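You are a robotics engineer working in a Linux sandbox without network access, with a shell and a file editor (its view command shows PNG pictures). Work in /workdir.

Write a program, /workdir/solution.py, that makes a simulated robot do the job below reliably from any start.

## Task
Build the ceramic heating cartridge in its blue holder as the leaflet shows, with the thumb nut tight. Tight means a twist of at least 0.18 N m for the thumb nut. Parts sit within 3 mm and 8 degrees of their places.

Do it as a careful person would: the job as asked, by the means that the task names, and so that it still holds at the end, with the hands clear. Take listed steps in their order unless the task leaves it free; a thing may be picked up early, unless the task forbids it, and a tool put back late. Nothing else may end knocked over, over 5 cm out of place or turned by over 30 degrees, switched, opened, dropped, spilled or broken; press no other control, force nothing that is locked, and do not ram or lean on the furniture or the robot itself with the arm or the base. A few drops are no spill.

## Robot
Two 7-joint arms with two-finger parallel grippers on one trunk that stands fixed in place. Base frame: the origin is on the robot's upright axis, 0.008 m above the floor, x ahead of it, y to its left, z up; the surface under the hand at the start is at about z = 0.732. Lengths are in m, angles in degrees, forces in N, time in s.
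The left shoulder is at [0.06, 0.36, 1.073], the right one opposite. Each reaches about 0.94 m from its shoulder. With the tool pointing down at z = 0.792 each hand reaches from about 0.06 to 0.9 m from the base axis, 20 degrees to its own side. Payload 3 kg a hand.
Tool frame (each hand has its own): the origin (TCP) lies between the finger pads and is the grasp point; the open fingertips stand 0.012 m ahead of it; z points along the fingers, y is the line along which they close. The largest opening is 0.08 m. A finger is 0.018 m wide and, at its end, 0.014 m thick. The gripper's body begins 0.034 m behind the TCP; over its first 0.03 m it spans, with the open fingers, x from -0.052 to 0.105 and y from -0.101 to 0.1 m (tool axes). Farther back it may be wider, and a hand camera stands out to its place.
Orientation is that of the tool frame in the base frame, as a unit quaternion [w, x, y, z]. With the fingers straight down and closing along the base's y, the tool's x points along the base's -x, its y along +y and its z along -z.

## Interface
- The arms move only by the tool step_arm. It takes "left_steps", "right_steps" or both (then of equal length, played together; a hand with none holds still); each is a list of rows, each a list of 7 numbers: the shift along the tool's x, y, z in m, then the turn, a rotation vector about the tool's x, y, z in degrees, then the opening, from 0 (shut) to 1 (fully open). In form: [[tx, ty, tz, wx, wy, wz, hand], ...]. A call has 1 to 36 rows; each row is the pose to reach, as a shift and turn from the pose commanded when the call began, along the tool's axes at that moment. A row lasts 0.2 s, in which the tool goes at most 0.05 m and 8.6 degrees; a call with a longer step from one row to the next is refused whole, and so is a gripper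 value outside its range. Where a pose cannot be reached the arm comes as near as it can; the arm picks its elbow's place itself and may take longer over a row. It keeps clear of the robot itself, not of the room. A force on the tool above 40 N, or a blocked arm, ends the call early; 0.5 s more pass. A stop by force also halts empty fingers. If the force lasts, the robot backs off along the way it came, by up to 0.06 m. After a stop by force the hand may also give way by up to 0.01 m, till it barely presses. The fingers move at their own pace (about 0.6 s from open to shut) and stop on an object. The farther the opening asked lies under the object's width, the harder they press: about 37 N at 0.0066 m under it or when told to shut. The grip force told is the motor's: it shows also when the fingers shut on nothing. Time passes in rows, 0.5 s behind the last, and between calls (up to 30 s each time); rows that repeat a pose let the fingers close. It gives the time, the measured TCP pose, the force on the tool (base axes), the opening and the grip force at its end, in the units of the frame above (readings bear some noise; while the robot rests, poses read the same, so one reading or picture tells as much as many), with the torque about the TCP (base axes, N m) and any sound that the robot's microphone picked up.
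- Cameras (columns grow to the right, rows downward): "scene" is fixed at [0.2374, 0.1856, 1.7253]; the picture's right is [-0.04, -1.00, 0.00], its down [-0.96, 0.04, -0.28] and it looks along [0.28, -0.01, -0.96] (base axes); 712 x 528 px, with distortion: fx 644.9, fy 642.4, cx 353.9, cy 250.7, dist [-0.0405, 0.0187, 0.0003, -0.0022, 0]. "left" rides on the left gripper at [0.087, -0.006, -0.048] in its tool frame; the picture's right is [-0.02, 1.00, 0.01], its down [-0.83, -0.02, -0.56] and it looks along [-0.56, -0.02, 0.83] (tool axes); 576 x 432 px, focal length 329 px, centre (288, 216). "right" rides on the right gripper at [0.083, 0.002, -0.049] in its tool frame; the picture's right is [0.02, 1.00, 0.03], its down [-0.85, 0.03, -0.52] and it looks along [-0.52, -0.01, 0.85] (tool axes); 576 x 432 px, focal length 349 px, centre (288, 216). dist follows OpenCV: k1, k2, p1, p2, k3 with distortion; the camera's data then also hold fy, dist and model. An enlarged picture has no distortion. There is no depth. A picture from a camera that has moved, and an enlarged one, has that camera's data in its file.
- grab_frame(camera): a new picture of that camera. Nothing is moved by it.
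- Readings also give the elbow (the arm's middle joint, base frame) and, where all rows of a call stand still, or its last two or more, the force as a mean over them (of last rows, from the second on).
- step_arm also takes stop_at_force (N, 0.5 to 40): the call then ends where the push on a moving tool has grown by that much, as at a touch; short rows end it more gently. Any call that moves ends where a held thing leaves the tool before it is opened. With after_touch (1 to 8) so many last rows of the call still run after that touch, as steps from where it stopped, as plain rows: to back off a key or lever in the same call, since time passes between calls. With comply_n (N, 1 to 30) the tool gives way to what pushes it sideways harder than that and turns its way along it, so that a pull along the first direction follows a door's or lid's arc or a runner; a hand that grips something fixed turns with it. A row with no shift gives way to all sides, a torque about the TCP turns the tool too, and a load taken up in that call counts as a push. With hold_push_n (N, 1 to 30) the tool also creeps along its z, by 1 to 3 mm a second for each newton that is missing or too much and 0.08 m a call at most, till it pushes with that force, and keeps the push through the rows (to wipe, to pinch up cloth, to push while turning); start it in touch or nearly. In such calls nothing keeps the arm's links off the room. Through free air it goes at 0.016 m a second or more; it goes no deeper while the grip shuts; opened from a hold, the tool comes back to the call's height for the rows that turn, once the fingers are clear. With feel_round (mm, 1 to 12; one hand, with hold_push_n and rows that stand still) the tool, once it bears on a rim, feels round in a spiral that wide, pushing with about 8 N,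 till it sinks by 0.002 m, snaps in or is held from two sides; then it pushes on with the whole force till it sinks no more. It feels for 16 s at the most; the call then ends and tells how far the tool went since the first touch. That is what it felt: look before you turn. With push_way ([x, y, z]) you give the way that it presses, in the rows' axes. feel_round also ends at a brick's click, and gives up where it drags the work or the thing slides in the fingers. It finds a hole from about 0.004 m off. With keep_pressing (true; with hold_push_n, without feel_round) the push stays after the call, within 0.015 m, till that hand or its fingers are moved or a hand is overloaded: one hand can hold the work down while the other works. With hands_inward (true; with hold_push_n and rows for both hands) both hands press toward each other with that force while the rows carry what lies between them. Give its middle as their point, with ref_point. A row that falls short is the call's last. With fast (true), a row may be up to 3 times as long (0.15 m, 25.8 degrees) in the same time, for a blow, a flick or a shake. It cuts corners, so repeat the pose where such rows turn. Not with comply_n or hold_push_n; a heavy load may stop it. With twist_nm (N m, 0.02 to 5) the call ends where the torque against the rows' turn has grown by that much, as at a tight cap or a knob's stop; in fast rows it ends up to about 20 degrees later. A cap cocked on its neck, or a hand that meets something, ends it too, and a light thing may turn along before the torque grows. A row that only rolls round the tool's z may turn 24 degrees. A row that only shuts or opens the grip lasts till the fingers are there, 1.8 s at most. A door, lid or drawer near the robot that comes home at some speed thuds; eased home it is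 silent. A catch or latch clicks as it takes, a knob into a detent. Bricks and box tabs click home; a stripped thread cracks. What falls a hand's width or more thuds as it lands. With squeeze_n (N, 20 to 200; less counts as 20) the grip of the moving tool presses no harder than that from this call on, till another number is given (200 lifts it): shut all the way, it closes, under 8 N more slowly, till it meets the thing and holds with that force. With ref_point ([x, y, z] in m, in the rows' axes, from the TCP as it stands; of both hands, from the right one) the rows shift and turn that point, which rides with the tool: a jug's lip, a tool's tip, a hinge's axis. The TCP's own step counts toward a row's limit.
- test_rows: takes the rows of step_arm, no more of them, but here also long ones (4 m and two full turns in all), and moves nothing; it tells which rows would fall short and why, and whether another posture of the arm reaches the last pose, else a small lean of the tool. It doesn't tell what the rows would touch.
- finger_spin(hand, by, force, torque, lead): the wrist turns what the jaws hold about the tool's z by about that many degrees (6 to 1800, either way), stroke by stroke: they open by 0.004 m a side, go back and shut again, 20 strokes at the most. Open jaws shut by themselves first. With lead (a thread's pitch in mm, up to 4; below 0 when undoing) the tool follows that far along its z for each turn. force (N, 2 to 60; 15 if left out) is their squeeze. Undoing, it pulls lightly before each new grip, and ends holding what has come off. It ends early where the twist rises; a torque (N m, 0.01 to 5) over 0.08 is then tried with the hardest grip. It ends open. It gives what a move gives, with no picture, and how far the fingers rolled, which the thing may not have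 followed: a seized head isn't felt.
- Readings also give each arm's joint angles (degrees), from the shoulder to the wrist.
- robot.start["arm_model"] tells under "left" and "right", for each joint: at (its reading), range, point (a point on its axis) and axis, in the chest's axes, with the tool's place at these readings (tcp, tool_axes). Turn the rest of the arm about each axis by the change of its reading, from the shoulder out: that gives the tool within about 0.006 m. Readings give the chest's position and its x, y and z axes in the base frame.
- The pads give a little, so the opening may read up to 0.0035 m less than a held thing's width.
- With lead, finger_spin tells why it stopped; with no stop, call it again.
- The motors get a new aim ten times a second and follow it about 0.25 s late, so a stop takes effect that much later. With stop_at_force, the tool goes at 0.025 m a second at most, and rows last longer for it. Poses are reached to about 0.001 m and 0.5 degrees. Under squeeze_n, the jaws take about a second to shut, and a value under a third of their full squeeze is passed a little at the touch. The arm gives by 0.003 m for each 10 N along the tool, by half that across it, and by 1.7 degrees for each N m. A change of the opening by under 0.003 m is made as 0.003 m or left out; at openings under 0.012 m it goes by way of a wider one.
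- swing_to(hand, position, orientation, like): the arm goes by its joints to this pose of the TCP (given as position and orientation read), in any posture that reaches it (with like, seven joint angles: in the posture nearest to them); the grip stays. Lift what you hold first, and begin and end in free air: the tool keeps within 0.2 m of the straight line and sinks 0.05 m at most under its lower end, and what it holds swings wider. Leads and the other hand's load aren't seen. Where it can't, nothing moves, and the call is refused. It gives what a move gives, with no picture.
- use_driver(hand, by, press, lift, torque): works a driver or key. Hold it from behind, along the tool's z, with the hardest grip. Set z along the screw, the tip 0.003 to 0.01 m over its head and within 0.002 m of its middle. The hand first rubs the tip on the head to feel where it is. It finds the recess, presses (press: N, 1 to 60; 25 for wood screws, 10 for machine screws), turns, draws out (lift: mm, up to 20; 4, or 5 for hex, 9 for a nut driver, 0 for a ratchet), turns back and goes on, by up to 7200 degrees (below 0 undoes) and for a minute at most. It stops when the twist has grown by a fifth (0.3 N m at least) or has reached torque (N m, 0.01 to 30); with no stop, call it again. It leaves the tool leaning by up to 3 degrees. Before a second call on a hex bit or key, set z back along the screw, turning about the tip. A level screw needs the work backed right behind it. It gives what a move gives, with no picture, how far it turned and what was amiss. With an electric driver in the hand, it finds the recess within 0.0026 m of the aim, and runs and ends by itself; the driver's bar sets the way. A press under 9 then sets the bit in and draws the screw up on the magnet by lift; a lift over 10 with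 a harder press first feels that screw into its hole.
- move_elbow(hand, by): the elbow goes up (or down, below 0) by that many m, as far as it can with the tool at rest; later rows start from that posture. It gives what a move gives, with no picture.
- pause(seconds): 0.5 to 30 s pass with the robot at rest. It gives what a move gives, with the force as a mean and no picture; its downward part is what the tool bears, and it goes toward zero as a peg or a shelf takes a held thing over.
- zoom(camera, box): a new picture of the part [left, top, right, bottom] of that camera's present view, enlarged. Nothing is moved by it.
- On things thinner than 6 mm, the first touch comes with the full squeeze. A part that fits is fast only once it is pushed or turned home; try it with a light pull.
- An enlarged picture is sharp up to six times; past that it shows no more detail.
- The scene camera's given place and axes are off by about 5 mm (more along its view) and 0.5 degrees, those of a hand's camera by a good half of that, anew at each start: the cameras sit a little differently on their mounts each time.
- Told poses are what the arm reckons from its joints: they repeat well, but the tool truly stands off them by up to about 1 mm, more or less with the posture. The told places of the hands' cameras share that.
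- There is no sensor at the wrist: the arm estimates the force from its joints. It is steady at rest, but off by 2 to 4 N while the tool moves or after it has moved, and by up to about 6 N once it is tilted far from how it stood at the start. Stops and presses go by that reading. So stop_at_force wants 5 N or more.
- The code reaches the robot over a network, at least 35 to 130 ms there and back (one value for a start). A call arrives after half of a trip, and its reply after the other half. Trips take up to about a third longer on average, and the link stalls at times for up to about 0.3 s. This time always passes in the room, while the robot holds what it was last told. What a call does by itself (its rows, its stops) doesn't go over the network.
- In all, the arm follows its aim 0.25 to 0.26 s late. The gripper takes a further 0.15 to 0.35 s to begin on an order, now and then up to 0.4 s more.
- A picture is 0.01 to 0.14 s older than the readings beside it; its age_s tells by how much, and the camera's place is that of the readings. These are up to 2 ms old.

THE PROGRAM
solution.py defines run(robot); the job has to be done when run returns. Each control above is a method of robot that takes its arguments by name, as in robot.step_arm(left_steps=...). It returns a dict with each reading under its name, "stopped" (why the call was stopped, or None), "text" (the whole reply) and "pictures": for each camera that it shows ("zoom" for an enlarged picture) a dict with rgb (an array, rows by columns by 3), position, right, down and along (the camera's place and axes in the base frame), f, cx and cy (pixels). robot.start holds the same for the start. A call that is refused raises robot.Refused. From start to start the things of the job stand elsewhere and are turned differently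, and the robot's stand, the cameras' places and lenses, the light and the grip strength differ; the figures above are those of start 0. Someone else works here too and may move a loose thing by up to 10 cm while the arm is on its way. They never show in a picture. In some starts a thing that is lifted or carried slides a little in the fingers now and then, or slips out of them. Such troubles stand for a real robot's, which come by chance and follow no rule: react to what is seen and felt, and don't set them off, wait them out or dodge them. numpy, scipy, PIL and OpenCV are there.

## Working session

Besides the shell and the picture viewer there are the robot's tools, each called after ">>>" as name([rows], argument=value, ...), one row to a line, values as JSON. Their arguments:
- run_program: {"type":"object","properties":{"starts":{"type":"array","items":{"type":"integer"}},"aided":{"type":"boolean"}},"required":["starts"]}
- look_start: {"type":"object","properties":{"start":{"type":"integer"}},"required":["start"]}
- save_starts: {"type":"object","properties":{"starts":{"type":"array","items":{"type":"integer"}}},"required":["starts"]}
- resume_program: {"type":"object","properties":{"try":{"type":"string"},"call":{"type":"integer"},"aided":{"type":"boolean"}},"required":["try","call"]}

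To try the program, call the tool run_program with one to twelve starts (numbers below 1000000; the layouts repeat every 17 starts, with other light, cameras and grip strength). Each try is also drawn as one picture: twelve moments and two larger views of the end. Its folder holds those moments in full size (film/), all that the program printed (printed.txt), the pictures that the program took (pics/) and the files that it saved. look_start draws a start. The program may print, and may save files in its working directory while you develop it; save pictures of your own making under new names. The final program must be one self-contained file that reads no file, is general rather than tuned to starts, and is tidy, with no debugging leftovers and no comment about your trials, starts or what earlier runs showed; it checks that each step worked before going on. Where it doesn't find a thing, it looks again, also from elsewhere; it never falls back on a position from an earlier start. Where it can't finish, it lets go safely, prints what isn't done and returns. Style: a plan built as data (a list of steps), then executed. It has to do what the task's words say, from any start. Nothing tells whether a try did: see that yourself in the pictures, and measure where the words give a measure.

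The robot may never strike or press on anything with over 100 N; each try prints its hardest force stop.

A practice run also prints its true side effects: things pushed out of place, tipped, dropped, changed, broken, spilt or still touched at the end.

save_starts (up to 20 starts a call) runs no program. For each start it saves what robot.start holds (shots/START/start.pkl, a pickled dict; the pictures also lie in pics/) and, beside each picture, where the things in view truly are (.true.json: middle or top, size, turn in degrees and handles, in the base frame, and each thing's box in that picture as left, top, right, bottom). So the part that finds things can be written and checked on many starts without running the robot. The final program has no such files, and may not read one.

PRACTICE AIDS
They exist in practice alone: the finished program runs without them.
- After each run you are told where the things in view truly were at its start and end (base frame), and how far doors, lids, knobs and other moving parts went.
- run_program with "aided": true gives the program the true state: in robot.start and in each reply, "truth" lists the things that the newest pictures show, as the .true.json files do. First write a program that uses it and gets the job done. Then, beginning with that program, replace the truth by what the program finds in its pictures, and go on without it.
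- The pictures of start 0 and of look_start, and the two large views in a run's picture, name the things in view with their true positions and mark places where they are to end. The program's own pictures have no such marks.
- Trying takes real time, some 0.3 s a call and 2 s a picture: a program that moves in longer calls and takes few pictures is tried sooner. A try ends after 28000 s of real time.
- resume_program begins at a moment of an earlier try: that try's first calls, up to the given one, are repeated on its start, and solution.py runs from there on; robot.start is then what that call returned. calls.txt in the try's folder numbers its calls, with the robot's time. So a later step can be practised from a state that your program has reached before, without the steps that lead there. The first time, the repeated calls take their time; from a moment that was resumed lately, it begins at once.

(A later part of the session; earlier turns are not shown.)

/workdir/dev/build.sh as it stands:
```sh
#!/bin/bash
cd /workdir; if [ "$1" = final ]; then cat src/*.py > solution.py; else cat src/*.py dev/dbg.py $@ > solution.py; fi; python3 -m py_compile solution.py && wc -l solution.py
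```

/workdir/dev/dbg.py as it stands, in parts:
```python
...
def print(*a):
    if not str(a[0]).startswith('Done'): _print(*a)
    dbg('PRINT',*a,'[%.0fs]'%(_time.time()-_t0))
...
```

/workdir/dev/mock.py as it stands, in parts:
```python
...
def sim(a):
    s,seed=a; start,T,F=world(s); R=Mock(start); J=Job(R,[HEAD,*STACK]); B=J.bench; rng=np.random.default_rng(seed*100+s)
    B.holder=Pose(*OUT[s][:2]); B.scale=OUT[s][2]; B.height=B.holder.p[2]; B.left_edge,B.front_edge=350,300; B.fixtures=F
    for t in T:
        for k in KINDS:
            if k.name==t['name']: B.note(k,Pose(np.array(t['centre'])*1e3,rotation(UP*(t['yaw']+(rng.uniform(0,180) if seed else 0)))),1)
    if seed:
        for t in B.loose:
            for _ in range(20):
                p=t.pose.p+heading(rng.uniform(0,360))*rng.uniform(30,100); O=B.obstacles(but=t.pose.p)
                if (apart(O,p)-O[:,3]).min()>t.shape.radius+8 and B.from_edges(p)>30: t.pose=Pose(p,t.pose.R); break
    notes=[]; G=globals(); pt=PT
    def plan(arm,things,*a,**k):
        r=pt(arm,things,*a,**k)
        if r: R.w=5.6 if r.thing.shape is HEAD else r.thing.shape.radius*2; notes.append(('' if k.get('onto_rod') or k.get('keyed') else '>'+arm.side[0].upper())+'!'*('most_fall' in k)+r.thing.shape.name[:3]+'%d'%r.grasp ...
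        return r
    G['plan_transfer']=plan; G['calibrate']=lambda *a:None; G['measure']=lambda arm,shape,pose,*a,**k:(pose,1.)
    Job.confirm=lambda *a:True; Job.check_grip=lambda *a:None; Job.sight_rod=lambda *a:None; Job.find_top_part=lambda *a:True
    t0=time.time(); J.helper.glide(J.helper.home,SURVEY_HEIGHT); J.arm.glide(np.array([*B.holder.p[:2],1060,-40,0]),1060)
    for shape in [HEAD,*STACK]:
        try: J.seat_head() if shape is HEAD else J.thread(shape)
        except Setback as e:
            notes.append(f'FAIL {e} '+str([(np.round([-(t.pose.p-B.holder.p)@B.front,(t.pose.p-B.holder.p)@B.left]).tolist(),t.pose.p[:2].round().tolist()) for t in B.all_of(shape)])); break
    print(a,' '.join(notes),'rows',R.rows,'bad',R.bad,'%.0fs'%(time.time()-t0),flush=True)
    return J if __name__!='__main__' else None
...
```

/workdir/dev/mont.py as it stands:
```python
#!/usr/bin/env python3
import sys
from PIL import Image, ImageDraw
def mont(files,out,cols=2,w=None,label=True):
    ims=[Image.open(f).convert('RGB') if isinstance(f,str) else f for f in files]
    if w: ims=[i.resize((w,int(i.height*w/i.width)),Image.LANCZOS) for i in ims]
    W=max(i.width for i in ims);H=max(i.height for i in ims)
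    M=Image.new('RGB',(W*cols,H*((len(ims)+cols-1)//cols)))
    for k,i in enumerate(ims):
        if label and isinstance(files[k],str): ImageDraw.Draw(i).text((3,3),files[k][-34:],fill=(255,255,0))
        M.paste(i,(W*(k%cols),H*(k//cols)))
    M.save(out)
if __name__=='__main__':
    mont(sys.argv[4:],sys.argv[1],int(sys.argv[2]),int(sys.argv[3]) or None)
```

```bash
cd /workdir && grep -h "RAISING_ARC" runs/055_*/log.txt | cut -c1-170; grep -A9 -m1 "find_strayed" runs/055_start1026/log.txt | cut -c1-260; grep "find_strayed" runs/055_start1024/log.txt | cut -c1-200;  python3 dev/mont.py /tmp/m.jpg 3 500 $(ls runs/055_start1024/fit$(grep -m1 -o 'fit#[0-9]* find_strayed' runs/055_start1024/log.txt | grep -o '[0-9]*' | xargs printf %03d)_*.jpg | head -3) $(ls runs/055_start1026/fit$(grep -m1 -o 'fit#[0-9]* find_strayed' runs/055_start1026/log.txt | grep -o '[0-9]*' | xargs printf %03d)_*.jpg | head -3)
```

```text
  RAISING_ARC (array([774.47,  52.06, 765.34, 163.03,  -0.  ]), array([ 663.09,   70.03,  879.34, -151.97,   85.39])) (1.1s)
  RAISING_ARC (array([528.89, 435.46, 748.79, -85.45, -10.  ]), array([541.94, 271.6 , 920.9 , -85.45,  83.29])) (0.5s)
  RAISING_ARC (array([334.63, 351.76, 761.59, -13.44,  15.  ]), array([522.89, 306.79, 953.74, -13.44, 105.14])) (0.6s)
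  RAISING_ARC (array([685.43, 387.44, 761.66,  62.81,  15.  ]), array([604.88, 230.62, 944.38,  62.81, -78.94])) (0.3s)
  RAISING_ARC (array([596.76, 190.9 , 950.17,   1.59,  -0.  ]), array([597.15, 190.91, 995.12,   1.59,   0.12])) (0.1s)
  RAISING_ARC (array([613.96, 291.4 , 925.32, -38.14,  15.  ]), array([551.64, 340.33, 977.75, -38.14,  -9.07])) (0.2s)
  RAISING_ARC (array([550.56, 340.12, 941.61,  33.12,  -0.  ]), array([551.61, 340.8 , 986.47,  33.12,   0.38])) (0.1s)
  fit#105 find_strayed_head terminal head <[553.16 339.14 752.24] yaw 99.6 tilt 24.1> sup 0.61 moved [0.72 0.08 3.29] [0.61, 0.44, 0.61, 0.44, 0.29, 0.25]
  RAISING_ARC (array([613.96, 291.4 , 925.32, -38.14,  15.  ]), array([551.64, 340.33, 977.75, -38.14,  -9.07])) (0.2s)
#153 t=186.4 l step_arm n=16  p=[614.  291.2 970.6] yaw -38.2 lean 15.1 w=37.0 g=0.1 F=[-1.2 -1.1 -0.5] M=-0.04 q=[ 10  15  -1 112  -8  66 -25]  
#154 t=187.3 l step_arm n=2  p=[613.9 290.7 949.3] yaw -38.2 lean 15.1 w=37.0 g=0.1 F=[-1.5 -0.4  1.4] M=0.01 q=[ 10  17  -1 113  -8  64 -25]  
#155 t=188.9 l step_arm n=5 {'stop_at_force': 8} p=[613.9 291.6 925.1] yaw -38.2 lean 15.1 w=37.0 g=0.0 F=[-0.8 -1.2  1.4] M=-0.04 q=[ 10  19  -1 114  -8  61 -24]  
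#156 t=190.6 l step_arm n=3  p=[613.7 291.7 925.2] yaw -38.2 lean 15.1 w=5.5 g=31.9 F=[-1.  -1.1  1.6] M=-0.02 q=[ 10  19  -1 114  -8  61 -24]  
#157 t=195.8 l step_arm n=23 {'stop_at_force': 15} p=[570.1 326.3 945.7] yaw -38.4 lean -2.3 w=5.4 g=31.9 F=[-0.9 -1.9 -0.6] M=-0.07 q=[  5   3  -1 135   2  40 -37]  
#158 t=197.9 l step_arm n=9 {'stop_at_force': 15} p=[552.3 339.8 975.6] yaw -38.0 lean -8.9 w=0.0 g=25.1 F=[-0.1 -1.8  0.9] M=0.05 q=[  4  -4  -2 141   9  36 -43] stopped in row 9 (left hand): the held thing left the tool; the commanded pose is now the measure
#159 t=199.7 l step_arm n=3  p=[552.2 339.6 975.6] yaw -38.0 lean -8.9 w=38.0 g=0.1 F=[-0.3 -1.9  0.9] M=0.04 q=[  4  -4  -2 141   9  36 -44]  
PRINT Trouble with 'seat the terminal head in the holder': the terminal head would not come up [178s]
  fit#102 find_strayed_head terminal head <[661.54 377.74 757.3 ] yaw 115.9 tilt 93.9> sup 0.65 moved [126.66 127.8   15.33] [0.16, 0.16, 0.21, 0.15, 0.65, 0.51]
  fit#103 find_strayed_head terminal head <[662.29 377.79 755.87] yaw 116.0 tilt 93.7> sup 0.75 moved [ 6.85 -8.75 15.98] [0.27, 0.22, 0.14, 0.12, 0.75, 0.59]
  fit#298 find_strayed_head terminal head <[661.98 377.57 755.94] yaw 116.0 tilt 93.7> sup 0.73 moved [  3.63 122.15  14.18] [0.19, 0.18, 0.15, 0.13, 0.73, 0.61]
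  fit#299 find_strayed_head terminal head <[661.93 377.94 755.79] yaw 116.1 tilt 93.8> sup 0.75 moved [104.92 121.06 -18.39] [0.18, 0.15, 0.21, 0.16, 0.75, 0.61]
  fit#300 find_strayed_head terminal head <[661.79 377.55 755.81] yaw 115.9 tilt 93.6> sup 0.69 moved [ 6.81 -9.25 15.98] [0.29, 0.21, 0.17, 0.17, 0.69, 0.53]
```

View /tmp/m.jpg

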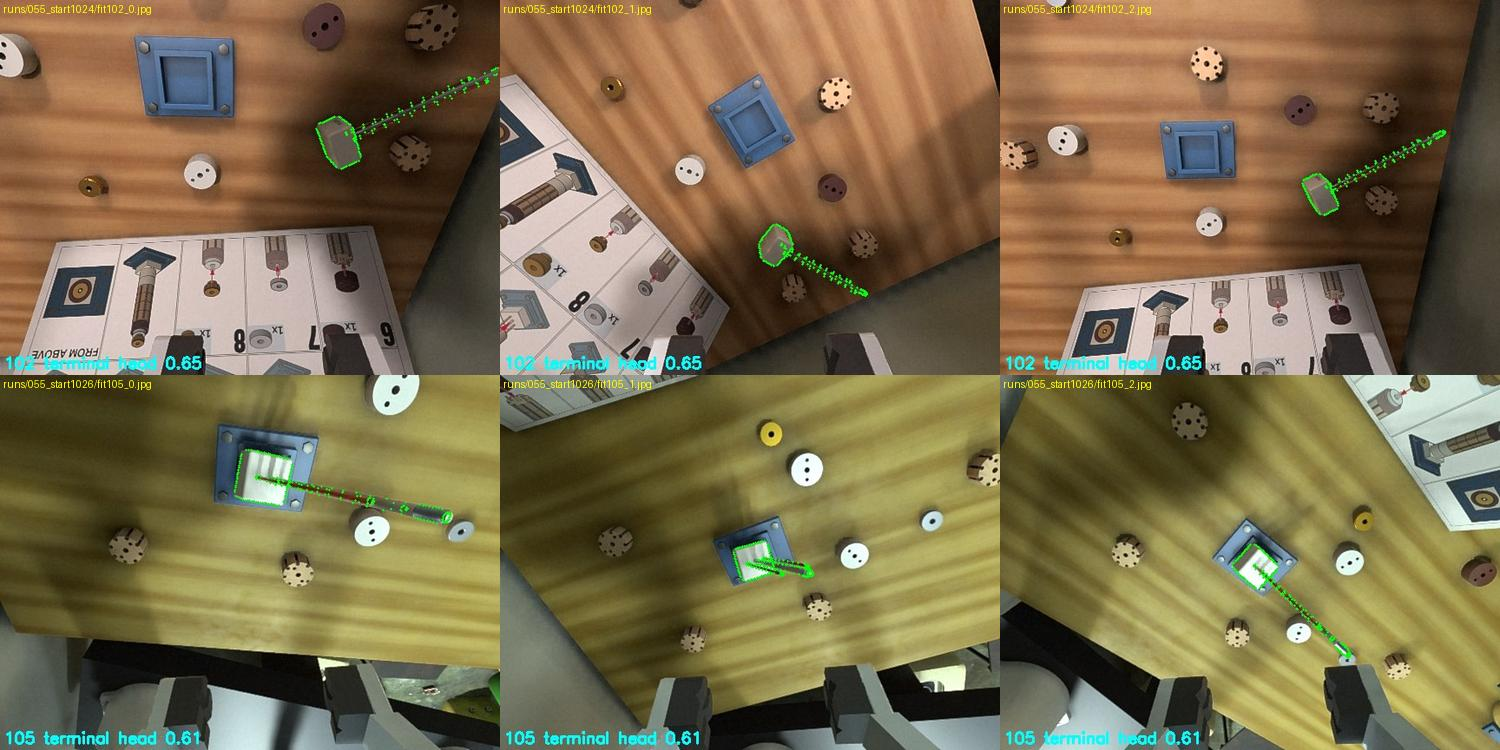

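```bash
cd /workdir && OMP_NUM_THREADS=1 python3 dev/mock.py 0 1 | grep -c -v FAIL; dev/build.sh; df -h /workdir | tail -1
```

```text
23
2127 solution.py
/dev/vda        252G   19G   64G  23% /multiprocessing.pool.RemoteTraceback: 
"""
Traceback (most recent call last):
  File "/workdir/dev/mock.py", line 51, in sim
    try: J.seat_head() if shape is HEAD else J.thread(shape)
                                             ~~~~~~~~^^^^^^^
  File "<string>", line 1812, in thread
  File "<string>", line 1596, in take
  File "<string>", line 1724, in move_one_of
  File "<string>", line 1572, in calibrate_on
TypeError: cannot unpack non-iterable NoneType object
"""

The above exception was the direct cause of the following exception:

Traceback (most recent call last):
  File "/workdir/dev/mock.py", line 58, in <module>
    with Pool(2) as P: P.map(sim,[(s,int(k)) for k in sys.argv[1:] for s in range(10,27)],1)
                       ~~~~~^^^^^^^^^^^^^^^^^^^^^^^^^^^^^^^^^^^^^^^^^^^^^^^^^^^^^^^^^^^^^^^^
TypeError: cannot unpack non-iterable NoneType object
```

>>> run_program(starts=[141,143,150,151,152,153,154,155,156,157,158,159])

```text
start 141: the program ran to its end; ended at 633 s after 434 calls; force stops 0; side effects: none; picture: runs/056_start141/film.png
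truly, at the start (base frame, m): terminal head middle [0.666, 0.293, 0.845], turned -27.0 degrees; white spacer middle [0.599, 0.027, 0.758], turned 140.0 degrees; white spacer middle [0.472, 0.362, 0.758], turned -71.0 degrees; wound segment middle [0.36, -0.082, 0.758], turned -65.0 degrees; wound segment middle [0.564, -0.033, 0.758], turned -3.0 degrees; wound segment middle [0.566, 0.36, 0.758], turned -144.0 degrees; wound segment middle [0.695, 0.112, 0.758], turned -52.0 degrees; brown end piece middle [0.735, 0.378, 0.756], turned -151.0 degrees; thick washer middle [0.659, -0.043, 0.751], turned 167.0 degrees; thumb nut middle [0.406, 0.13, 0.756], turned 48.0 degrees; copper short element middle [0.762, -0.276, 0.815], turned -96.0 degrees; cartridge leaflet middle [0.871, 0.03, 0.872], turned -90.0 degrees; small boiler middle [0.664, -0.468, 0.825], turned -96.0 degrees
truly, at the end (base frame, m): terminal head middle [0.584, 0.173, 0.853], turned -98.0 degrees; white spacer middle [0.585, 0.173, 0.815], turned 82.0 degrees; white spacer middle [0.584, 0.173, 0.793], turned -98.0 degrees; wound segment middle [0.585, 0.173, 0.858], turned -98.0 degrees; wound segment middle [0.584, 0.173, 0.836], turned 82.0 degrees; wound segment middle [0.584, 0.174, 0.879], turned -98.0 degrees; wound segment middle [0.585, 0.173, 0.901], turned -98.0 degrees; brown end piece middle [0.584, 0.173, 0.921], turned -98.0 degrees; thick washer middle [0.584, 0.173, 0.933], turned 164.0 degrees; thumb nut middle [0.584, 0.173, 0.946], turned 97.0 degrees; round cover middle [0.653, -0.467, 0.918], turned -96.0 degrees; small boiler middle [0.664, -0.468, 0.825], turned -96.0 degrees; copper short element middle [0.762, -0.276, 0.815], turned -96.0 degrees
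The thumb nut withstands 0.44 N m.

start 143: the program ran to its end; ended at 771 s after 483 calls; force stops 0; side effects: none; picture: runs/056_start143/film.png
truly, at the start (base frame, m): terminal head middle [0.707, 0.321, 0.843], turned 66.0 degrees; white spacer middle [0.738, 0.033, 0.756], turned 140.0 degrees; white spacer middle [0.723, -0.222, 0.756], turned 104.0 degrees; wound segment middle [0.742, 0.122, 0.756], turned 75.0 degrees; wound segment middle [0.632, -0.074, 0.756], turned -64.0 degrees; wound segment middle [0.69, 0.185, 0.756], turned -88.0 degrees; wound segment middle [0.737, -0.078, 0.756], turned 2.0 degrees; brown end piece middle [0.62, -0.144, 0.754], turned -106.0 degrees; thick washer middle [0.391, -0.101, 0.749], turned 158.0 degrees; thumb nut middle [0.451, -0.009, 0.754], turned 100.0 degrees; copper short element middle [0.78, -0.406, 0.81], turned -101.0 degrees; round cover middle [0.655, -0.587, 0.909], turned -101.0 degrees
truly, at the end (base frame, m): terminal head middle [0.642, 0.057, 0.851], turned 78.0 degrees; white spacer middle [0.643, 0.056, 0.791], turned -102.0 degrees; white spacer middle [0.642, 0.056, 0.812], turned 78.0 degrees; wound segment middle [0.643, 0.057, 0.877], turned 77.0 degrees; wound segment middle [0.642, 0.056, 0.834], turned -101.0 degrees; wound segment middle [0.642, 0.057, 0.856], turned -102.0 degrees; wound segment middle [0.642, 0.057, 0.899], turned 77.0 degrees; brown end piece middle [0.642, 0.057, 0.918], turned -103.0 degrees; thick washer middle [0.642, 0.057, 0.931], turned 156.0 degrees; thumb nut middle [0.642, 0.057, 0.944], turned -87.0 degrees; round cover middle [0.655, -0.587, 0.909], turned -101.0 degrees; small boiler middle [0.666, -0.589,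 0.82], turned -101.0 degrees; copper short element middle [0.78, -0.406, 0.81], turned -101.0 degrees
The thumb nut withstands 0.44 N m.

start 150: the program ran to its end; ended at 745 s after 562 calls; force stops 0; side effects: none; picture: runs/056_start150/film.png
truly, at the start (base frame, m): terminal head middle [0.57, 0.3, 0.837], turned 6.0 degrees; white spacer middle [0.437, 0.231, 0.752], turned 98.0 degrees; white spacer middle [0.472, 0.29, 0.752], turned 171.0 degrees; wound segment middle [0.55, -0.086, 0.752], turned -86.0 degrees; wound segment middle [0.592, 0.084, 0.752], turned -34.0 degrees; wound segment middle [0.624, -0.029, 0.752], turned -167.0 degrees; wound segment middle [0.538, 0.045, 0.752], turned 130.0 degrees; brown end piece middle [0.713, 0.311, 0.75], turned 84.0 degrees; thick washer middle [0.679, 0.151, 0.745], turned -148.0 degrees; thumb nut middle [0.56, 0.362, 0.75], turned 109.0 degrees; copper short element middle [0.81, -0.216, 0.806], turned -87.0 degrees; cartridge leaflet middle [0.889, 0.207, 0.874], turned -76.0 degrees
truly, at the end (base frame, m): terminal head middle [0.57, 0.203, 0.845], turned 91.0 degrees; white spacer middle [0.57, 0.202, 0.786], turned 90.0 degrees; white spacer middle [0.57, 0.203, 0.807], turned -91.0 degrees; wound segment middle [0.57, 0.204, 0.828], turned -90.0 degrees; wound segment middle [0.571, 0.204, 0.891], turned -90.0 degrees; wound segment middle [0.57, 0.203, 0.87], turned -90.0 degrees; wound segment middle [0.57, 0.204, 0.849], turned 88.0 degrees; brown end piece middle [0.57, 0.202, 0.91], turned 89.0 degrees; thick washer middle [0.57, 0.202, 0.923], turned -159.0 degrees; thumb nut middle [0.57, 0.203, 0.935], turned -113.0 degrees; round cover middle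 [0.73, -0.42, 0.903], turned -87.0 degrees; small boiler middle [0.74, -0.42, 0.816], turned -87.0 degrees
Trouble with 'put a wound segment on the rod': the wound segment does not lie in the fingers as it should
The thumb nut withstands 0.42 N m.

start 151: the program ran to its end; ended at 699 s after 439 calls; force stops 0; side effects: none; picture: runs/056_start151/film.png
truly, at the start (base frame, m): terminal head middle [0.599, 0.609, 0.841], turned 152.0 degrees; white spacer middle [0.757, 0.208, 0.752], turned -164.0 degrees; white spacer middle [0.601, 0.261, 0.752], turned 168.0 degrees; wound segment middle [0.663, 0.438, 0.752], turned -11.0 degrees; wound segment middle [0.453, 0.298, 0.752], turned 152.0 degrees; wound segment middle [0.448, 0.613, 0.752], turned -172.0 degrees; wound segment middle [0.638, 0.126, 0.752], turned -20.0 degrees; brown end piece middle [0.661, 0.279, 0.75], turned -98.0 degrees; thick washer middle [0.576, 0.486, 0.745], turned -34.0 degrees; thumb nut middle [0.438, 0.392, 0.75], turned -19.0 degrees
truly, at the end (base frame, m): terminal head middle [0.564, 0.355, 0.849], turned 103.0 degrees; white spacer middle [0.565, 0.354, 0.81], turned -77.0 degrees; white spacer middle [0.565, 0.354, 0.788], turned -77.0 degrees; wound segment middle [0.564, 0.355, 0.898], turned -77.0 degrees; wound segment middle [0.564, 0.355, 0.832], turned 102.0 degrees; wound segment middle [0.563, 0.355, 0.876], turned 102.0 degrees; wound segment middle [0.564, 0.355, 0.854], turned -78.0 degrees; brown end piece middle [0.564, 0.355, 0.918], turned -78.0 degrees; thick washer middle [0.564, 0.355, 0.931], turned -38.0 degrees; thumb nut middle [0.564, 0.355, 0.944], turned 106.0 degrees
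The thumb nut withstands 0.44 N m.

start 152: the program ran to its end; ended at 692 s after 469 calls; force stops 0; side effects: none; picture: runs/056_start152/film.png
truly, at the start (base frame, m): terminal head middle [0.775, 0.106, 0.834], turned 85.0 degrees; white spacer middle [0.636, 0.204, 0.746], turned -118.0 degrees; white spacer middle [0.402, 0.005, 0.746], turned 81.0 degrees; wound segment middle [0.6, -0.057, 0.746], turned 14.0 degrees; wound segment middle [0.523, 0.101, 0.746], turned 127.0 degrees; wound segment middle [0.799, -0.183, 0.746], turned -45.0 degrees; wound segment middle [0.457, 0.15, 0.746], turned -34.0 degrees; brown end piece middle [0.723, 0.026, 0.745], turned 140.0 degrees; thick washer middle [0.507, -0.144, 0.74], turned 65.0 degrees; thumb nut middle [0.582, 0.336, 0.745], turned 164.0 degrees; copper short element middle [0.771, -0.385, 0.803], turned -98.0 degrees; round cover middle [0.653, -0.57, 0.905], turned -98.0 degrees; small boiler middle [0.664, -0.571, 0.813], turned -98.0 degrees
truly, at the end (base frame, m): terminal head middle [0.615, 0.073, 0.842], turned 80.0 degrees; white spacer middle [0.615, 0.073, 0.803], turned -101.0 degrees; white spacer middle [0.615, 0.072, 0.782], turned 79.0 degrees; wound segment middle [0.616, 0.073, 0.846], turned 78.0 degrees; wound segment middle [0.615, 0.072, 0.868], turned 78.0 degrees; wound segment middle [0.615, 0.073, 0.889], turned -101.0 degrees; wound segment middle [0.615, 0.073, 0.825], turned 77.0 degrees; brown end piece middle [0.615, 0.073, 0.909], turned 79.0 degrees; thick washer middle [0.615, 0.073, 0.922], turned 61.0 degrees; thumb nut middle [0.615, 0.073, 0.934], turned 90.0 degrees; round cover middle [0.653, -0.57, 0.905], turned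 -98.0 degrees; small boiler middle [0.664, -0.571, 0.813], turned -98.0 degrees; copper short element middle [0.771, -0.385, 0.803], turned -98.0 degrees
The thumb nut withstands 0.43 N m.

start 153: the program ran to its end; ended at 755 s after 587 calls; force stops 0; side effects: none; picture: runs/056_start153/film.png
truly, at the start (base frame, m): terminal head middle [0.581, 0.374, 0.832], turned 145.0 degrees; white spacer middle [0.455, 0.035, 0.743], turned -6.0 degrees; white spacer middle [0.549, -0.019, 0.743], turned -20.0 degrees; wound segment middle [0.642, 0.276, 0.743], turned -119.0 degrees; wound segment middle [0.456, 0.297, 0.743], turned -61.0 degrees; wound segment middle [0.594, 0.135, 0.743], turned -146.0 degrees; wound segment middle [0.675, 0.063, 0.743], turned 99.0 degrees; brown end piece middle [0.417, 0.139, 0.741], turned 7.0 degrees; thick washer middle [0.763, -0.013, 0.736], turned 139.0 degrees; thumb nut middle [0.679, 0.158, 0.741], turned 83.0 degrees; copper short element middle [0.776, -0.208, 0.798], turned -88.0 degrees; round cover middle [0.694, -0.411, 0.898], turned -88.0 degrees
truly, at the end (base frame, m): terminal head middle [0.539, 0.213, 0.841], turned 90.0 degrees; white spacer middle [0.539, 0.213, 0.801], turned -90.0 degrees; white spacer middle [0.539, 0.214, 0.779], turned -90.0 degrees; wound segment middle [0.54, 0.214, 0.867], turned -91.0 degrees; wound segment middle [0.539, 0.214, 0.845], turned -91.0 degrees; wound segment middle [0.54, 0.214, 0.89], turned -90.0 degrees; wound segment middle [0.539, 0.213, 0.823], turned 90.0 degrees; brown end piece middle [0.54, 0.214, 0.91], turned -91.0 degrees; thick washer middle [0.54, 0.214, 0.923], turned 136.0 degrees; thumb nut middle [0.539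, 0.213, 0.936], turned -159.0 degrees; round cover middle [0.694, -0.411, 0.898], turned -88.0 degrees; small boiler middle [0.705, -0.411, 0.808], turned -88.0 degrees; cartridge leaflet middle [0.851, 0.294, 0.868], turned -84.0 degrees
The thumb nut withstands 0.28 N m.

start 154: the program ran to its end; ended at 753 s after 519 calls; force stops 0; side effects: none; picture: runs/056_start154/film.png
truly, at the start (base frame, m): terminal head middle [0.487, 0.299, 0.844], turned 32.0 degrees; white spacer middle [0.526, 0.437, 0.749], turned 0.0 degrees; white spacer middle [0.652, 0.352, 0.749], turned -136.0 degrees; wound segment middle [0.445, 0.01, 0.749], turned -142.0 degrees; wound segment middle [0.585, 0.115, 0.749], turned 157.0 degrees; wound segment middle [0.445, 0.42, 0.749], turned -104.0 degrees; wound segment middle [0.631, 0.146, 0.749], turned -117.0 degrees; brown end piece middle [0.588, 0.486, 0.747], turned -3.0 degrees; thick washer middle [0.708, 0.016, 0.742], turned 120.0 degrees; thumb nut middle [0.356, 0.538, 0.747], turned 14.0 degrees; cartridge leaflet middle [0.847, 0.398, 0.88], turned -79.0 degrees; round cover middle [0.83, -0.276, 0.904], turned -79.0 degrees; copper short element middle [0.879, -0.063, 0.804], turned -79.0 degrees
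truly, at the end (base frame, m): terminal head middle [0.58, 0.317, 0.852], turned 99.0 degrees; white spacer middle [0.58, 0.317, 0.787], turned -80.0 degrees; white spacer middle [0.581, 0.317, 0.811], turned -81.0 degrees; wound segment middle [0.581, 0.316, 0.834], turned -83.0 degrees; wound segment middle [0.581, 0.317, 0.904], turned 99.0 degrees; wound segment middle [0.581, 0.316, 0.881], turned -81.0 degrees; wound segment middle [0.581, 0.317, 0.857], turned -81.0 degrees; brown end piece middle [0.58, 0.317, 0.925], turned 99.0 degrees; thick washer middle [0.581, 0.317, 0.939], turned 118.0 degrees; thumb nut middle [0.58, 0.317, 0.953], turned -103.0 degrees; cartridge leaflet middle [0.847, 0.398, 0.88], turned -79.0 degrees
The thumb nut withstands 0.42 N m.

start 155: the program ran to its end; ended at 691 s after 432 calls; force stops 0; side effects: none; picture: runs/056_start155/film.png
truly, at the start (base frame, m): terminal head middle [0.452, 0.193, 0.834], turned 123.0 degrees; white spacer middle [0.613, -0.2, 0.742], turned 119.0 degrees; white spacer middle [0.587, 0.015, 0.742], turned 167.0 degrees; wound segment middle [0.416, 0.141, 0.742], turned 167.0 degrees; wound segment middle [0.494, -0.156, 0.742], turned -136.0 degrees; wound segment middle [0.509, 0.124, 0.742], turned -106.0 degrees; wound segment middle [0.651, 0.437, 0.742], turned 6.0 degrees; brown end piece middle [0.691, 0.251, 0.74], turned -175.0 degrees; thick washer middle [0.691, 0.143, 0.735], turned 58.0 degrees; thumb nut middle [0.683, 0.324, 0.74], turned 81.0 degrees; copper short element middle [0.767, -0.294, 0.796], turned -99.0 degrees
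truly, at the end (base frame, m): terminal head middle [0.617, 0.165, 0.842], turned 79.0 degrees; white spacer middle [0.617, 0.166, 0.779], turned 77.0 degrees; white spacer middle [0.618, 0.165, 0.801], turned 80.0 degrees; wound segment middle [0.618, 0.165, 0.847], turned -101.0 degrees; wound segment middle [0.618, 0.166, 0.824], turned -102.0 degrees; wound segment middle [0.618, 0.165, 0.869], turned -102.0 degrees; wound segment middle [0.618, 0.165, 0.892], turned 78.0 degrees; brown end piece middle [0.618, 0.166, 0.912], turned -102.0 degrees; thick washer middle [0.618, 0.166, 0.926], turned 56.0 degrees; thumb nut middle [0.617, 0.165, 0.939], turned -136.0 degrees; round cover middle [0.647, -0.477, 0.895], turned -99.0 degrees; small boiler middle [0.657, -0.479, 0.806], turned -99.0 degrees; copper short element middle [0.767, -0.294, 0.796], turned -99.0 degrees
The thumb nut withstands 0.42 N m.

start 156: the program ran to its end; ended at 697 s after 469 calls; force stops 0; side effects: none; picture: runs/056_start156/film.png
truly, at the start (base frame, m): terminal head middle [0.639, 0.379, 0.841], turned -13.0 degrees; white spacer middle [0.454, 0.081, 0.756], turned -14.0 degrees; white spacer middle [0.691, 0.321, 0.756], turned 24.0 degrees; wound segment middle [0.449, 0.169, 0.756], turned -91.0 degrees; wound segment middle [0.576, -0.037, 0.756], turned 111.0 degrees; wound segment middle [0.717, 0.091, 0.756], turned -148.0 degrees; wound segment middle [0.739, 0.005, 0.756], turned -53.0 degrees; brown end piece middle [0.741, 0.231, 0.755], turned -18.0 degrees; thick washer middle [0.676, 0.184, 0.75], turned -59.0 degrees; thumb nut middle [0.661, 0.074, 0.755], turned -155.0 degrees
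truly, at the end (base frame, m): terminal head middle [0.611, 0.169, 0.848], turned -96.0 degrees; white spacer middle [0.612, 0.169, 0.79], turned -96.0 degrees; white spacer middle [0.611, 0.168, 0.811], turned 86.0 degrees; wound segment middle [0.612, 0.169, 0.852], turned -97.0 degrees; wound segment middle [0.611, 0.169, 0.832], turned 84.0 degrees; wound segment middle [0.611, 0.168, 0.894], turned -94.0 degrees; wound segment middle [0.611, 0.168, 0.873], turned -94.0 degrees; brown end piece middle [0.611, 0.169, 0.913], turned -96.0 degrees; thick washer middle [0.612, 0.169, 0.925], turned -63.0 degrees; thumb nut middle [0.611, 0.169, 0.937], turned -46.0 degrees; round cover middle [0.701, -0.468, 0.919], turned -94.0 degrees; small boiler middle [0.712, -0.469, 0.825], turned -94.0 degrees
The thumb nut withstands 0.44 N m.

start 157: the program ran to its end; ended at 624 s after 436 calls; force stops 0; side effects: none; picture: runs/056_start157/film.png
truly, at the start (base frame, m): terminal head middle [0.71, 0.404, 0.832], turned -155.0 degrees; white spacer middle [0.7, 0.234, 0.745], turned 126.0 degrees; white spacer middle [0.576, 0.053, 0.745], turned 150.0 degrees; wound segment middle [0.672, 0.484, 0.745], turned -108.0 degrees; wound segment middle [0.542, 0.466, 0.745], turned -116.0 degrees; wound segment middle [0.594, -0.019, 0.745], turned 168.0 degrees; wound segment middle [0.487, 0.245, 0.745], turned 68.0 degrees; brown end piece middle [0.543, 0.361, 0.743], turned 126.0 degrees; thick washer middle [0.409, 0.075, 0.738], turned 29.0 degrees; thumb nut middle [0.723, 0.096, 0.743], turned 99.0 degrees; copper short element middle [0.814, -0.205, 0.8], turned -90.0 degrees
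truly, at the end (base frame, m): terminal head middle [0.595, 0.225, 0.84], turned -92.0 degrees; white spacer middle [0.596, 0.225, 0.801], turned 89.0 degrees; white spacer middle [0.595, 0.225, 0.78], turned 88.0 degrees; wound segment middle [0.596, 0.225, 0.823], turned -94.0 degrees; wound segment middle [0.595, 0.225, 0.866], turned -94.0 degrees; wound segment middle [0.596, 0.225, 0.888], turned 88.0 degrees; wound segment middle [0.596, 0.225, 0.845], turned 87.0 degrees; brown end piece middle [0.596, 0.225, 0.908], turned 87.0 degrees; thick washer middle [0.596, 0.225, 0.921], turned 20.0 degrees; thumb nut middle [0.595, 0.225, 0.933], turned 6.0 degrees; round cover middle [0.724, -0.405, 0.901], turned -90.0 degrees; small boiler middle [0.735, -0.405, 0.81], turned -90.0 degrees
The thumb nut withstands 0.43 N m.

start 158: the program ran to its end; ended at 623 s after 440 calls; force stops 0; side effects: none; picture: runs/056_start158/film.png
truly, at the start (base frame, m): terminal head middle [0.666, 0.293, 0.845], turned -27.0 degrees; white spacer middle [0.599, 0.028, 0.758], turned 140.0 degrees; white spacer middle [0.472, 0.362, 0.758], turned -71.0 degrees; wound segment middle [0.36, -0.082, 0.758], turned -65.0 degrees; wound segment middle [0.564, -0.033, 0.758], turned -3.0 degrees; wound segment middle [0.566, 0.36, 0.758], turned -144.0 degrees; wound segment middle [0.695, 0.112, 0.758], turned -52.0 degrees; brown end piece middle [0.735, 0.378, 0.756], turned -150.0 degrees; thick washer middle [0.659, -0.043, 0.751], turned 167.0 degrees; thumb nut middle [0.406, 0.13, 0.756], turned 48.0 degrees; copper short element middle [0.762, -0.276, 0.815], turned -96.0 degrees; round cover middle [0.653, -0.467, 0.918], turned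 -96.0 degrees; small boiler middle [0.664, -0.468, 0.825], turned -96.0 degrees; cartridge leaflet middle [0.871, 0.03, 0.872], turned -90.0 degrees
truly, at the end (base frame, m): terminal head middle [0.584, 0.173, 0.853], turned -98.0 degrees; white spacer middle [0.584, 0.174, 0.815], turned 82.0 degrees; white spacer middle [0.585, 0.174, 0.793], turned -98.0 degrees; wound segment middle [0.585, 0.172, 0.858], turned -97.0 degrees; wound segment middle [0.584, 0.173, 0.836], turned 82.0 degrees; wound segment middle [0.584, 0.173, 0.879], turned -98.0 degrees; wound segment middle [0.584, 0.173, 0.901], turned -99.0 degrees; brown end piece middle [0.584, 0.173, 0.921], turned -98.0 degrees; thick washer middle [0.584, 0.173, 0.933], turned 164.0 degrees; thumb nut middle [0.584, 0.173, 0.946], turned 112.0 degrees; round cover middle [0.653, -0.467, 0.918], turned -96.0 degrees; small boiler middle [0.664, -0.468, 0.825], turned -96.0 degrees; copper short element middle [0.762, -0.276, 0.815], turned -96.0 degrees
The thumb nut withstands 0.41 N m.

start 159: the program ran to its end; ended at 724 s after 543 calls; force stops 0; side effects: none; picture: runs/056_start159/film.png
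truly, at the start (base frame, m): terminal head middle [0.517, 0.45, 0.836], turned 70.0 degrees; white spacer middle [0.542, 0.193, 0.746], turned -138.0 degrees; white spacer middle [0.666, 0.256, 0.746], turned 178.0 degrees; wound segment middle [0.457, 0.244, 0.746], turned -128.0 degrees; wound segment middle [0.416, 0.45, 0.746], turned -18.0 degrees; wound segment middle [0.639, 0.026, 0.746], turned -172.0 degrees; wound segment middle [0.598, 0.526, 0.746], turned -32.0 degrees; brown end piece middle [0.814, 0.124, 0.744], turned 5.0 degrees; thick washer middle [0.576, 0.084, 0.739], turned 123.0 degrees; thumb nut middle [0.711, 0.296, 0.744], turned 66.0 degrees
truly, at the end (base frame, m): terminal head middle [0.556, 0.332, 0.844], turned 102.0 degrees; white spacer middle [0.555, 0.332, 0.782], turned -78.0 degrees; white spacer middle [0.555, 0.333, 0.804], turned -78.0 degrees; wound segment middle [0.555, 0.332, 0.848], turned -78.0 degrees; wound segment middle [0.555, 0.332, 0.826], turned -79.0 degrees; wound segment middle [0.555, 0.333, 0.87], turned 102.0 degrees; wound segment middle [0.556, 0.332, 0.892], turned -78.0 degrees; brown end piece middle [0.556, 0.332, 0.913], turned -79.0 degrees; thick washer middle [0.556, 0.333, 0.926], turned 116.0 degrees; thumb nut middle [0.556, 0.332, 0.939], turned -50.0 degrees
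Trouble with 'put a wound segment on the rod': the wound segment is not in the fingers
Trouble with 'put a brown end piece on the rod': the brown end piece is not in the fingers
The thumb nut withstands 0.34 N m.
```

```bash
cd /workdir && sed -i "s/G\['calibrate'\]=lambda \*a:None/G['calibrate']=lambda arm,shape,pose,*a:(pose,1)/" dev/mock.py && grep -B12 -A12 "PRINT Trouble" runs/056_start150/log.txt | cut -c1-210; ls runs/056_start150/pics | head -20; ls shots | tr '\n' ' '
```

```text
  rec#180 [622. -55. 741.] wound segment <[624.74 -28.49 740.69] yaw 12.6 tilt 0.0> [0.2, 0.75, 0.21, 0.21, 0.12, 1.0]
  rec#181 [624.  78. 741.] None None [0.13, 0.14, 0.27, 0.19, 0.17, 0.28, 0.27]
  rec#182 [490. 103. 741.] None None [0.09, 0.04, 0.02, 0.02, 0.01, 0.08, 0.08]
  rec#183 [541. 111. 741.] None None [0.04, 0.05, 0.06, 0.09, 0.01, 0.11, 0.12]
  rec#184 [647. 115. 741.] None None [0.02, 0.03, 0.04, 0.05, 0.11]
  rec#185 [627.  58. 741.] None None [0.14, 0.15, 0.06, 0.05, 0.21]
  rec#186 [466. 122. 741.] None None [0.12, 0.09, 0.03, 0.12, 0.0, 0.11, 0.11]
  fit#187 confirm wound segment <[592.28  84.6  740.59] yaw 145.9 tilt 0.0> sup 0.98 moved [-0.28 -0.53 -0.84] [0.98]
#279 t=280.3 l step_arm n=2  p=[590.3  82.5 782. ] yaw -135.0 lean 0.1 w=50.4 g=0.0 F=[ 0.3 -0.6 -0.8] M=0.19 q=[  18   36    9  115  -11   30 -100]  
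#280 t=281.9 l step_arm n=5 {'stop_at_force': 8} p=[590.4  82.9 758.5] yaw -135.0 lean 0.2 w=50.4 g=0.1 F=[ 1.4 -0.2 -0.3] M=0.22 q=[  20   39    8  114  -10   27 -100]  
#281 t=283.6 l step_arm n=3  p=[590.5  83.1 758.4] yaw -135.0 lean 0.2 w=35.2 g=34.6 F=[ 2.5 -0.4 -0.8] M=0.12 q=[  20   39    8  114  -11   28 -100]  
  fit#188 check_grip wound segment <[592.    84.19 741.44] yaw 145.9 tilt 0.0> sup 0.00 moved [0. 0. 0.] [0.0]
PRINT Trouble with 'put a wound segment on the rod': the wound segment does not lie in the fingers as it should [319s]
#283 t=284.9 l step_arm n=3  p=[590.5  83.1 758.4] yaw -135.0 lean 0.2 w=35.2 g=35.0 F=[ 2.5 -0.2 -0.8] M=0.11 q=[  20   39    8  114  -11   28 -100]  
#284 t=289.4 l step_arm n=20  p=[590.7  82.9 990.2] yaw -135.0 lean 0.2 w=35.2 g=35.4 F=[ 1.5  1.3 -0.8] M=-0.02 q=[  15   14   13  113   -4   54 -104]  
#285 t=293.0 l step_arm n=15  p=[431.5  85.  802.4] yaw -135.0 lean 0.1 w=35.2 g=35.2 F=[1.5 0.9 0.7] M=0.19 q=[ 21  19  13 144 -13  18 -89]  
#286 t=294.2 l step_arm n=3  p=[431.4  85.3 771.1] yaw -134.8 lean 0.1 w=35.2 g=34.9 F=[ 0.7 -0.2  0.9] M=0.24 q=[ 23  24  10 142 -17  15 -86]  
#287 t=296.4 l step_arm n=7 {'stop_at_force': 6} p=[431.9  84.2 758. ] yaw -135.0 lean -0.0 w=35.2 g=35.4 F=[ 2.8 -1.   1.7] M=0.23 q=[ 24  26   9 141 -18  13 -85] stopped in row 7 (left hand): the force on the
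#288 t=298.0 l step_arm n=3  p=[431.9  84.2 758. ] yaw -135.0 lean -0.0 w=50.4 g=0.1 F=[ 2.9 -1.   1.4] M=0.22 q=[ 24  26   9 141 -18  13 -85]  
#289 t=299.3 l step_arm n=4  p=[431.6  84.7 802.6] yaw -135.0 lean -0.0 w=50.4 g=0.1 F=[ 1.9 -0.5 -0.6] M=-0.02 q=[ 20  19  14 144 -14  19 -88]  
#290 t=300.1 r step_arm n=1  p=[ 450.  -449.8 1092.1] yaw 19.9 lean 0.1 w=80.0 g=0.0 F=[ 0.5 -0.1  0.8] M=0.11 q=[  5 -28 -16 142  -8  65 -26]  
#291 t=302.5 l step_arm n=9  p=[433.6  97.7 990. ] yaw -134.9 lean 15.1 w=50.4 g=0.1 F=[ 0.7 -0.7  0.5] M=0.16 q=[ 14 -10  25 143 -15  46 -86]  
  rec#189 [538.  46. 741.] wound segment <[539.11  45.28 741.19] yaw 130.3 tilt 0.0> [0.82, 0.74, 0.25, 0.15, 0.17, 0.95]
  rec#190 [625. -28. 741.] wound segment <[625.41 -28.68 741.61] yaw 12.8 tilt 0.0> [0.87, 0.75, 0.3, 0.34, 0.12, 0.98]
  rec#191 [433.  87. 741.] wound segment <[434.07  86.56 741.11] yaw 142.2 tilt 0.0> [0.82, 0.75, 0.24, 0.14, 0.3, 0.95]
000_left.json
000_left.png
000_right.json
000_right.png
000_scene.json
000_scene.png
001_left.json
001_left.png
002_right.json
002_right.png
007_left.json
007_left.png
009_left.json
009_left.png
012_left.json
012_left.png
014_left.json
014_left.png
016_left.json
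016_left.png
0 1 10 11 12 13 14 15 16 17 170000 18 19 2 20 21 22 23 24 25 26 27 28 29 3 30 31 32 33 34 4 5 5100 6 7 8 9 
```

```bash
cd /workdir && python3 - <<'E'
import glob,json
from PIL import Image, ImageDraw
ims=[]
for d in sorted(glob.glob('runs/056_*')+glob.glob('runs/038_*')):
    f=sorted(glob.glob(d+'/film/*'))
    ims.append((d,f))
print(ims[0][1])
E
```

```text
['runs/038_start138/film/00_0s.png', 'runs/038_start138/film/01_26s.png', 'runs/038_start138/film/02_62s.png', 'runs/038_start138/film/03_83s.png', 'runs/038_start138/film/04_113s.png', 'runs/038_start138/film/05_147s.png', 'runs/038_start138/film/06_222s.png', 'runs/038_start138/film/07_276s.png', 'runs/038_start138/film/08_343s.png', 'runs/038_start138/film/09_430s.png', 'runs/038_start138/film/10_679s.png', 'runs/038_start138/film/11_781s.png']
```

```bash
cd /workdir && python3 dev/mont.py /tmp/m.jpg 2 576 runs/056_start150/fit187_0.jpg runs/056_start150/fit188_0.jpg; cat src/30_vision.py
```

```text
# ---------------------------------------------------------------- pictures

def camera_pose(picture):
    axes = np.c_[picture["right"], picture["down"], picture["along"]]
    return Pose(np.array(picture["position"]) * 1000, Rotation.from_matrix(axes).as_matrix())


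class View:
    """A picture without distortion and the pose of the camera that took it."""

    # Brightness counts for less than hue, so that shadows and wood grain make weaker edges.
    CHANNELS = np.array([[0.33, 0.33, 0.33], [1.5, -1.5, 0], [0.6, 0.6, -1.2]], np.float32)

    def __init__(self, picture, pose):
        self.pose, self.focal = pose, picture["f"]
        self.centre = np.array([picture["cx"], picture["cy"]]) - 0.5
        self.rgb = np.asarray(picture["rgb"], np.uint8)
        self.field = cv2.GaussianBlur(np.log(self.rgb + np.float32(25)) @ self.CHANNELS.T, (0, 0), 0.9)
        self.clear = np.zeros(self.rgb.shape[:2], np.uint8)
        self.clear[2:-2, 2:-2] = 1

    def grain(self):
        """How steep the field gets from noise alone, which is worst in the dark."""
        ripple = np.linalg.norm(cv2.Sobel(self.field, -1, 1, 1), axis=2)
        return np.float32(cv2.medianBlur(np.uint8(np.minimum(ripple * 2000, 255)), 31)) / 2000

    def project(self, points):
        local = self.pose.local(points)
        return self.focal * local[..., :2] / np.maximum(local[..., 2:], 1.0) + self.centre

    def meet(self, pixels, height):
        """Where the lines of sight through these pixels reach that height."""
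        ray = np.insert(pixels - self.centre, 2, self.focal, axis=-1) @ self.pose.R.T
        return self.pose.p + ray * (height - self.pose.p[2]) / np.minimum(ray[..., 2:], -1.0)

    def pixel_size(self, point):
        return max(self.pose.local(point)[2], 1.0) / self.focal

    def nearness(self, point):
        """How much this view counts for something at a point; it is 1 at a quarter of a metre."""
        return (250 / np.linalg.norm(point - self.pose.p)) ** 2

    def hide(self, corners):
        """Leaves out what lies behind a convex body, such as a finger."""
        pixels = np.clip(self.project(corners), -2e4, 2e4).astype(np.int32)
        cv2.fillConvexPoly(self.clear, cv2.convexHull(pixels), 0)

    @staticmethod
    def sample(image, pixels):
        grid = np.atleast_2d(pixels[..., 0], pixels[..., 1])
        values = cv2.remap(image, *np.float32(grid), cv2.INTER_LINEAR, borderMode=cv2.BORDER_REPLICATE)
        return values.reshape(pixels.shape[:-1] + image.shape[2:])

    def shows(self, points):
        return self.sample(self.clear, self.project(points)) > 0

    def colour(self, points):
        return np.median(self.sample(self.rgb, self.project(points)), axis=0) + 1.0

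    def outline(self, shape, pose, scale):
        rows = shape.outline(pose.local(self.pose.p) / scale)
        return pose.place(rows[:, :3] * scale), rows[:, 3:] @ pose.R.T

    def nearest_edges(self, points, directions, reach):
        """For each point: the normal in the picture, the way to the edge in pixels, its strength."""
        pixels = self.project(points)
        along = unit(self.project(points + 0.1 * directions) - pixels)
        normal = along[:, ::-1] * [1, -1]
        steps = np.arange(-int(reach) - 3, int(reach) + 4)
        track = pixels[:, None] + normal[:, None] * steps[:, None]
        profile = sum(self.sample(self.field, track + along[:, None] * k) for k in (-1.5, 0, 1.5)) / 3
        slope = np.linalg.norm(profile[:, 2:] - profile[:, :-2], axis=2)
        before, middle, after = slope[:, :-2], slope[:, 1:-1], slope[:, 2:]
        merit = (np.minimum(middle, 0.2) + 0.1 * middle) * (middle >= before) * (middle >= after)
        best = np.arange(len(points)), np.argmax(merit * np.exp(-0.5 * (steps[2:-2] / reach) ** 2), axis=1)
        bend = np.minimum((before - 2 * middle + after)[best], -1e-6)
        offset = steps[2:-2][best[1]] + np.clip(0.5 * (before - after)[best] / bend, -1, 1)
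        floor = np.maximum(2.2 * self.sample(self.grain, pixels), 0.02)
        return normal, offset, np.clip((merit[best] - floor) / 0.06, 0, 1)


class EdgeMap:
    """The edges of a view, laid out on a square piece of a plane, for matching outlines."""

    def __init__(self, view, plane, half, grid):
        self.view, self.plane, self.grid, self.half = view, plane, grid, int(half / grid)
        steps = np.arange(-self.half, self.half + 1) * grid
        x, y = np.meshgrid(steps, steps)
        self.points = plane.place(np.dstack([x, y, 0 * x]))
        pixels = view.project(self.points)
        blur = max(0.45 * grid / view.pixel_size(plane.p), 0.3)
        flat = view.sample(cv2.GaussianBlur(view.field, (0, 0), blur), pixels)
        slope = cv2.Sobel(flat, -1, 1, 0, scale=1 / 8) + 1j * cv2.Sobel(flat, -1, 0, 1, scale=1 / 8)
        edges = (slope ** 2).sum(axis=2)
        edges *= cv2.erode(view.sample(view.clear, pixels), np.ones((3, 3), np.uint8))
        energy = abs(edges)
        floor = 0.03 ** 2 + (0.02 * grid) ** 2
        edges *= 1 / np.sqrt((energy + floor) * (cv2.dilate(energy, np.ones((5, 5))) + floor))
        self.edges = np.dstack([edges.real, edges.imag]).astype(np.float32)

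    def cells(self, points):
        """Where the lines of sight through these points meet the plane."""
        eye = self.plane.local(self.view.pose.p)
        ray = self.plane.local(points) - eye
        return (eye[:2] - ray[..., :2] * eye[2] / ray[..., 2:]) / self.grid + self.half

    def agreement(self, points, directions, blur):
        """How strongly the edges within about blur of each point run in its direction."""
        cells = self.cells(points)
        normal = unit(self.cells(points + 0.1 * directions) - cells) @ [1j, -1]
        edges = self.view.sample(cv2.GaussianBlur(self.edges, (0, 0), blur / self.grid), cells)
        return (edges @ [1, -1j] * normal ** 2).real

    def match(self, shape, pose, scale, span):
        """How well the outline matches for each shift in the plane, up to span either way."""
        points, directions = self.view.outline(shape, pose, scale)
        cells = self.cells(points)
        normal = unit(self.cells(points + 0.1 * directions) - cells) @ [1j, -1]
        reach = int(span / self.grid)
        cells = np.clip(np.round(cells), -reach - 1, 2 * self.half + reach + 1).astype(int)
        low, size = cells.min(axis=0), np.ptp(cells, axis=0) + 1
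        template = np.zeros((size[1], size[0], 2), np.float32)
        np.add.at(template, tuple((cells - low).T[::-1]), np.c_[(normal ** 2).real, (normal ** 2).imag])
        window = cv2.warpAffine(self.edges, np.c_[np.eye(2), reach - low], tuple(map(int, size + 2 * reach)),
                                flags=cv2.INTER_NEAREST)
        return cv2.matchTemplate(window, template, cv2.TM_CCORR) / len(points)

    def peaks(self, shape, poses, scale, span, least=-1.0, most=1):
        """The best (score, pose) matches among these poses and their shifts."""
        scores = np.array([self.match(shape, pose, scale, span) for pose in poses])
        best, reach, found = scores.max(axis=0), int(span / self.grid), []
        while len(found) < most and best.max() > least:
            row, column = np.unravel_index(np.argmax(best), best.shape)
            shift = self.plane.R @ [column - reach, row - reach, 0] * self.grid
            found.append((float(best[row, column]), poses[np.argmax(scores[:, row, column])].shifted(shift)))
            cv2.circle(best, (int(column), int(row)), int(shape.radius / self.grid), -2.0, -1)
        return found


def search(view, shape, pose, scale, span, turns=(0,), grid=0.5):
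    """The best match within span of a pose, trying these turns about the shape's own axis."""
    plane = pose @ Pose(UP * shape.face * scale)
    edges = EdgeMap(view, plane, span + 2.2 * shape.radius, grid)
    return edges.peaks(shape, [pose @ Pose(R=rotation(UP * turn)) for turn in turns], scale, span)[0][1]


ON_TABLE = (20, 20, 0.7, 0.05, 0.05, 20)
FALLEN = (20, 20, 0.7, 1, 1, 20)
UPRIGHT = (20, 20, 0.5, 0.05, 0.05, 0.5)
LEVEL = (20, 20, 20, 0.05, 0.05, 20)
FREE = (20, 20, 20, 10, 10, 20)


def fit(views, shape, pose, scale, freedom, reach=1.0):
    """Draws an outline onto the edges in the views; returns the pose and the share that fits.

    freedom tells how far the shape's face may plausibly shift and turn, along the base's axes.
    """
    stiffness, moved, support = np.diag(1 / np.square(freedom)), np.zeros(6), 0.0
    for within in np.geomspace(reach, 0.2, 7):
        pivot = pose.place(UP * shape.face * scale)
        rows = []
        for view in views:
            points, directions = view.outline(shape, pose, scale)
            seen = view.shows(points)
            if seen.mean() < 0.25:
                continue
            points, directions = points[seen], directions[seen]
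            size = view.pixel_size(points.mean(axis=0))
            normal, offset, strength = view.nearest_edges(points, directions, max(within / size, 1.5))
            local = view.pose.local(points)
            sight = -(normal * local[:, :2]).sum(axis=1) / local[:, 2]
            across = np.c_[normal, sight] @ view.pose.R.T
            miss = offset * local[:, 2] / view.focal
            rows.append(np.c_[across, np.radians(np.cross(points - pivot, across)), miss, strength,
                              abs(offset) < max(0.25 / size, 1.0)])
        if not rows:
            return pose, 0.0
        rows = np.vstack(rows)
        slopes, (miss, strength, close) = rows[:, :6], rows[:, 6:].T
        step = np.zeros(6)
        for _ in range(4):
            weight = strength / (1 + ((miss - slopes @ step) / (0.5 * within)) ** 2) / 0.3 ** 2
            step = np.linalg.solve(slopes.T * weight @ slopes + stiffness,
                                   slopes.T * weight @ miss - stiffness @ moved)
        pose, moved = pose.turned(step[3:], pivot).shifted(step[:3]), moved + step
        support = float(np.mean(close * np.minimum(2 * strength, 1)))
    return pose, support


def best_fit(views, shape, guesses, scale, freedom, reach=1.0):
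    """The best of the fits from several guesses; the earlier ones are the likelier."""
    fits = [fit(views, shape, guess, scale, freedom, reach) for guess in guesses]
    return fits[np.argmax([support - 0.01 * number for number, (_, support) in enumerate(fits)])]
```

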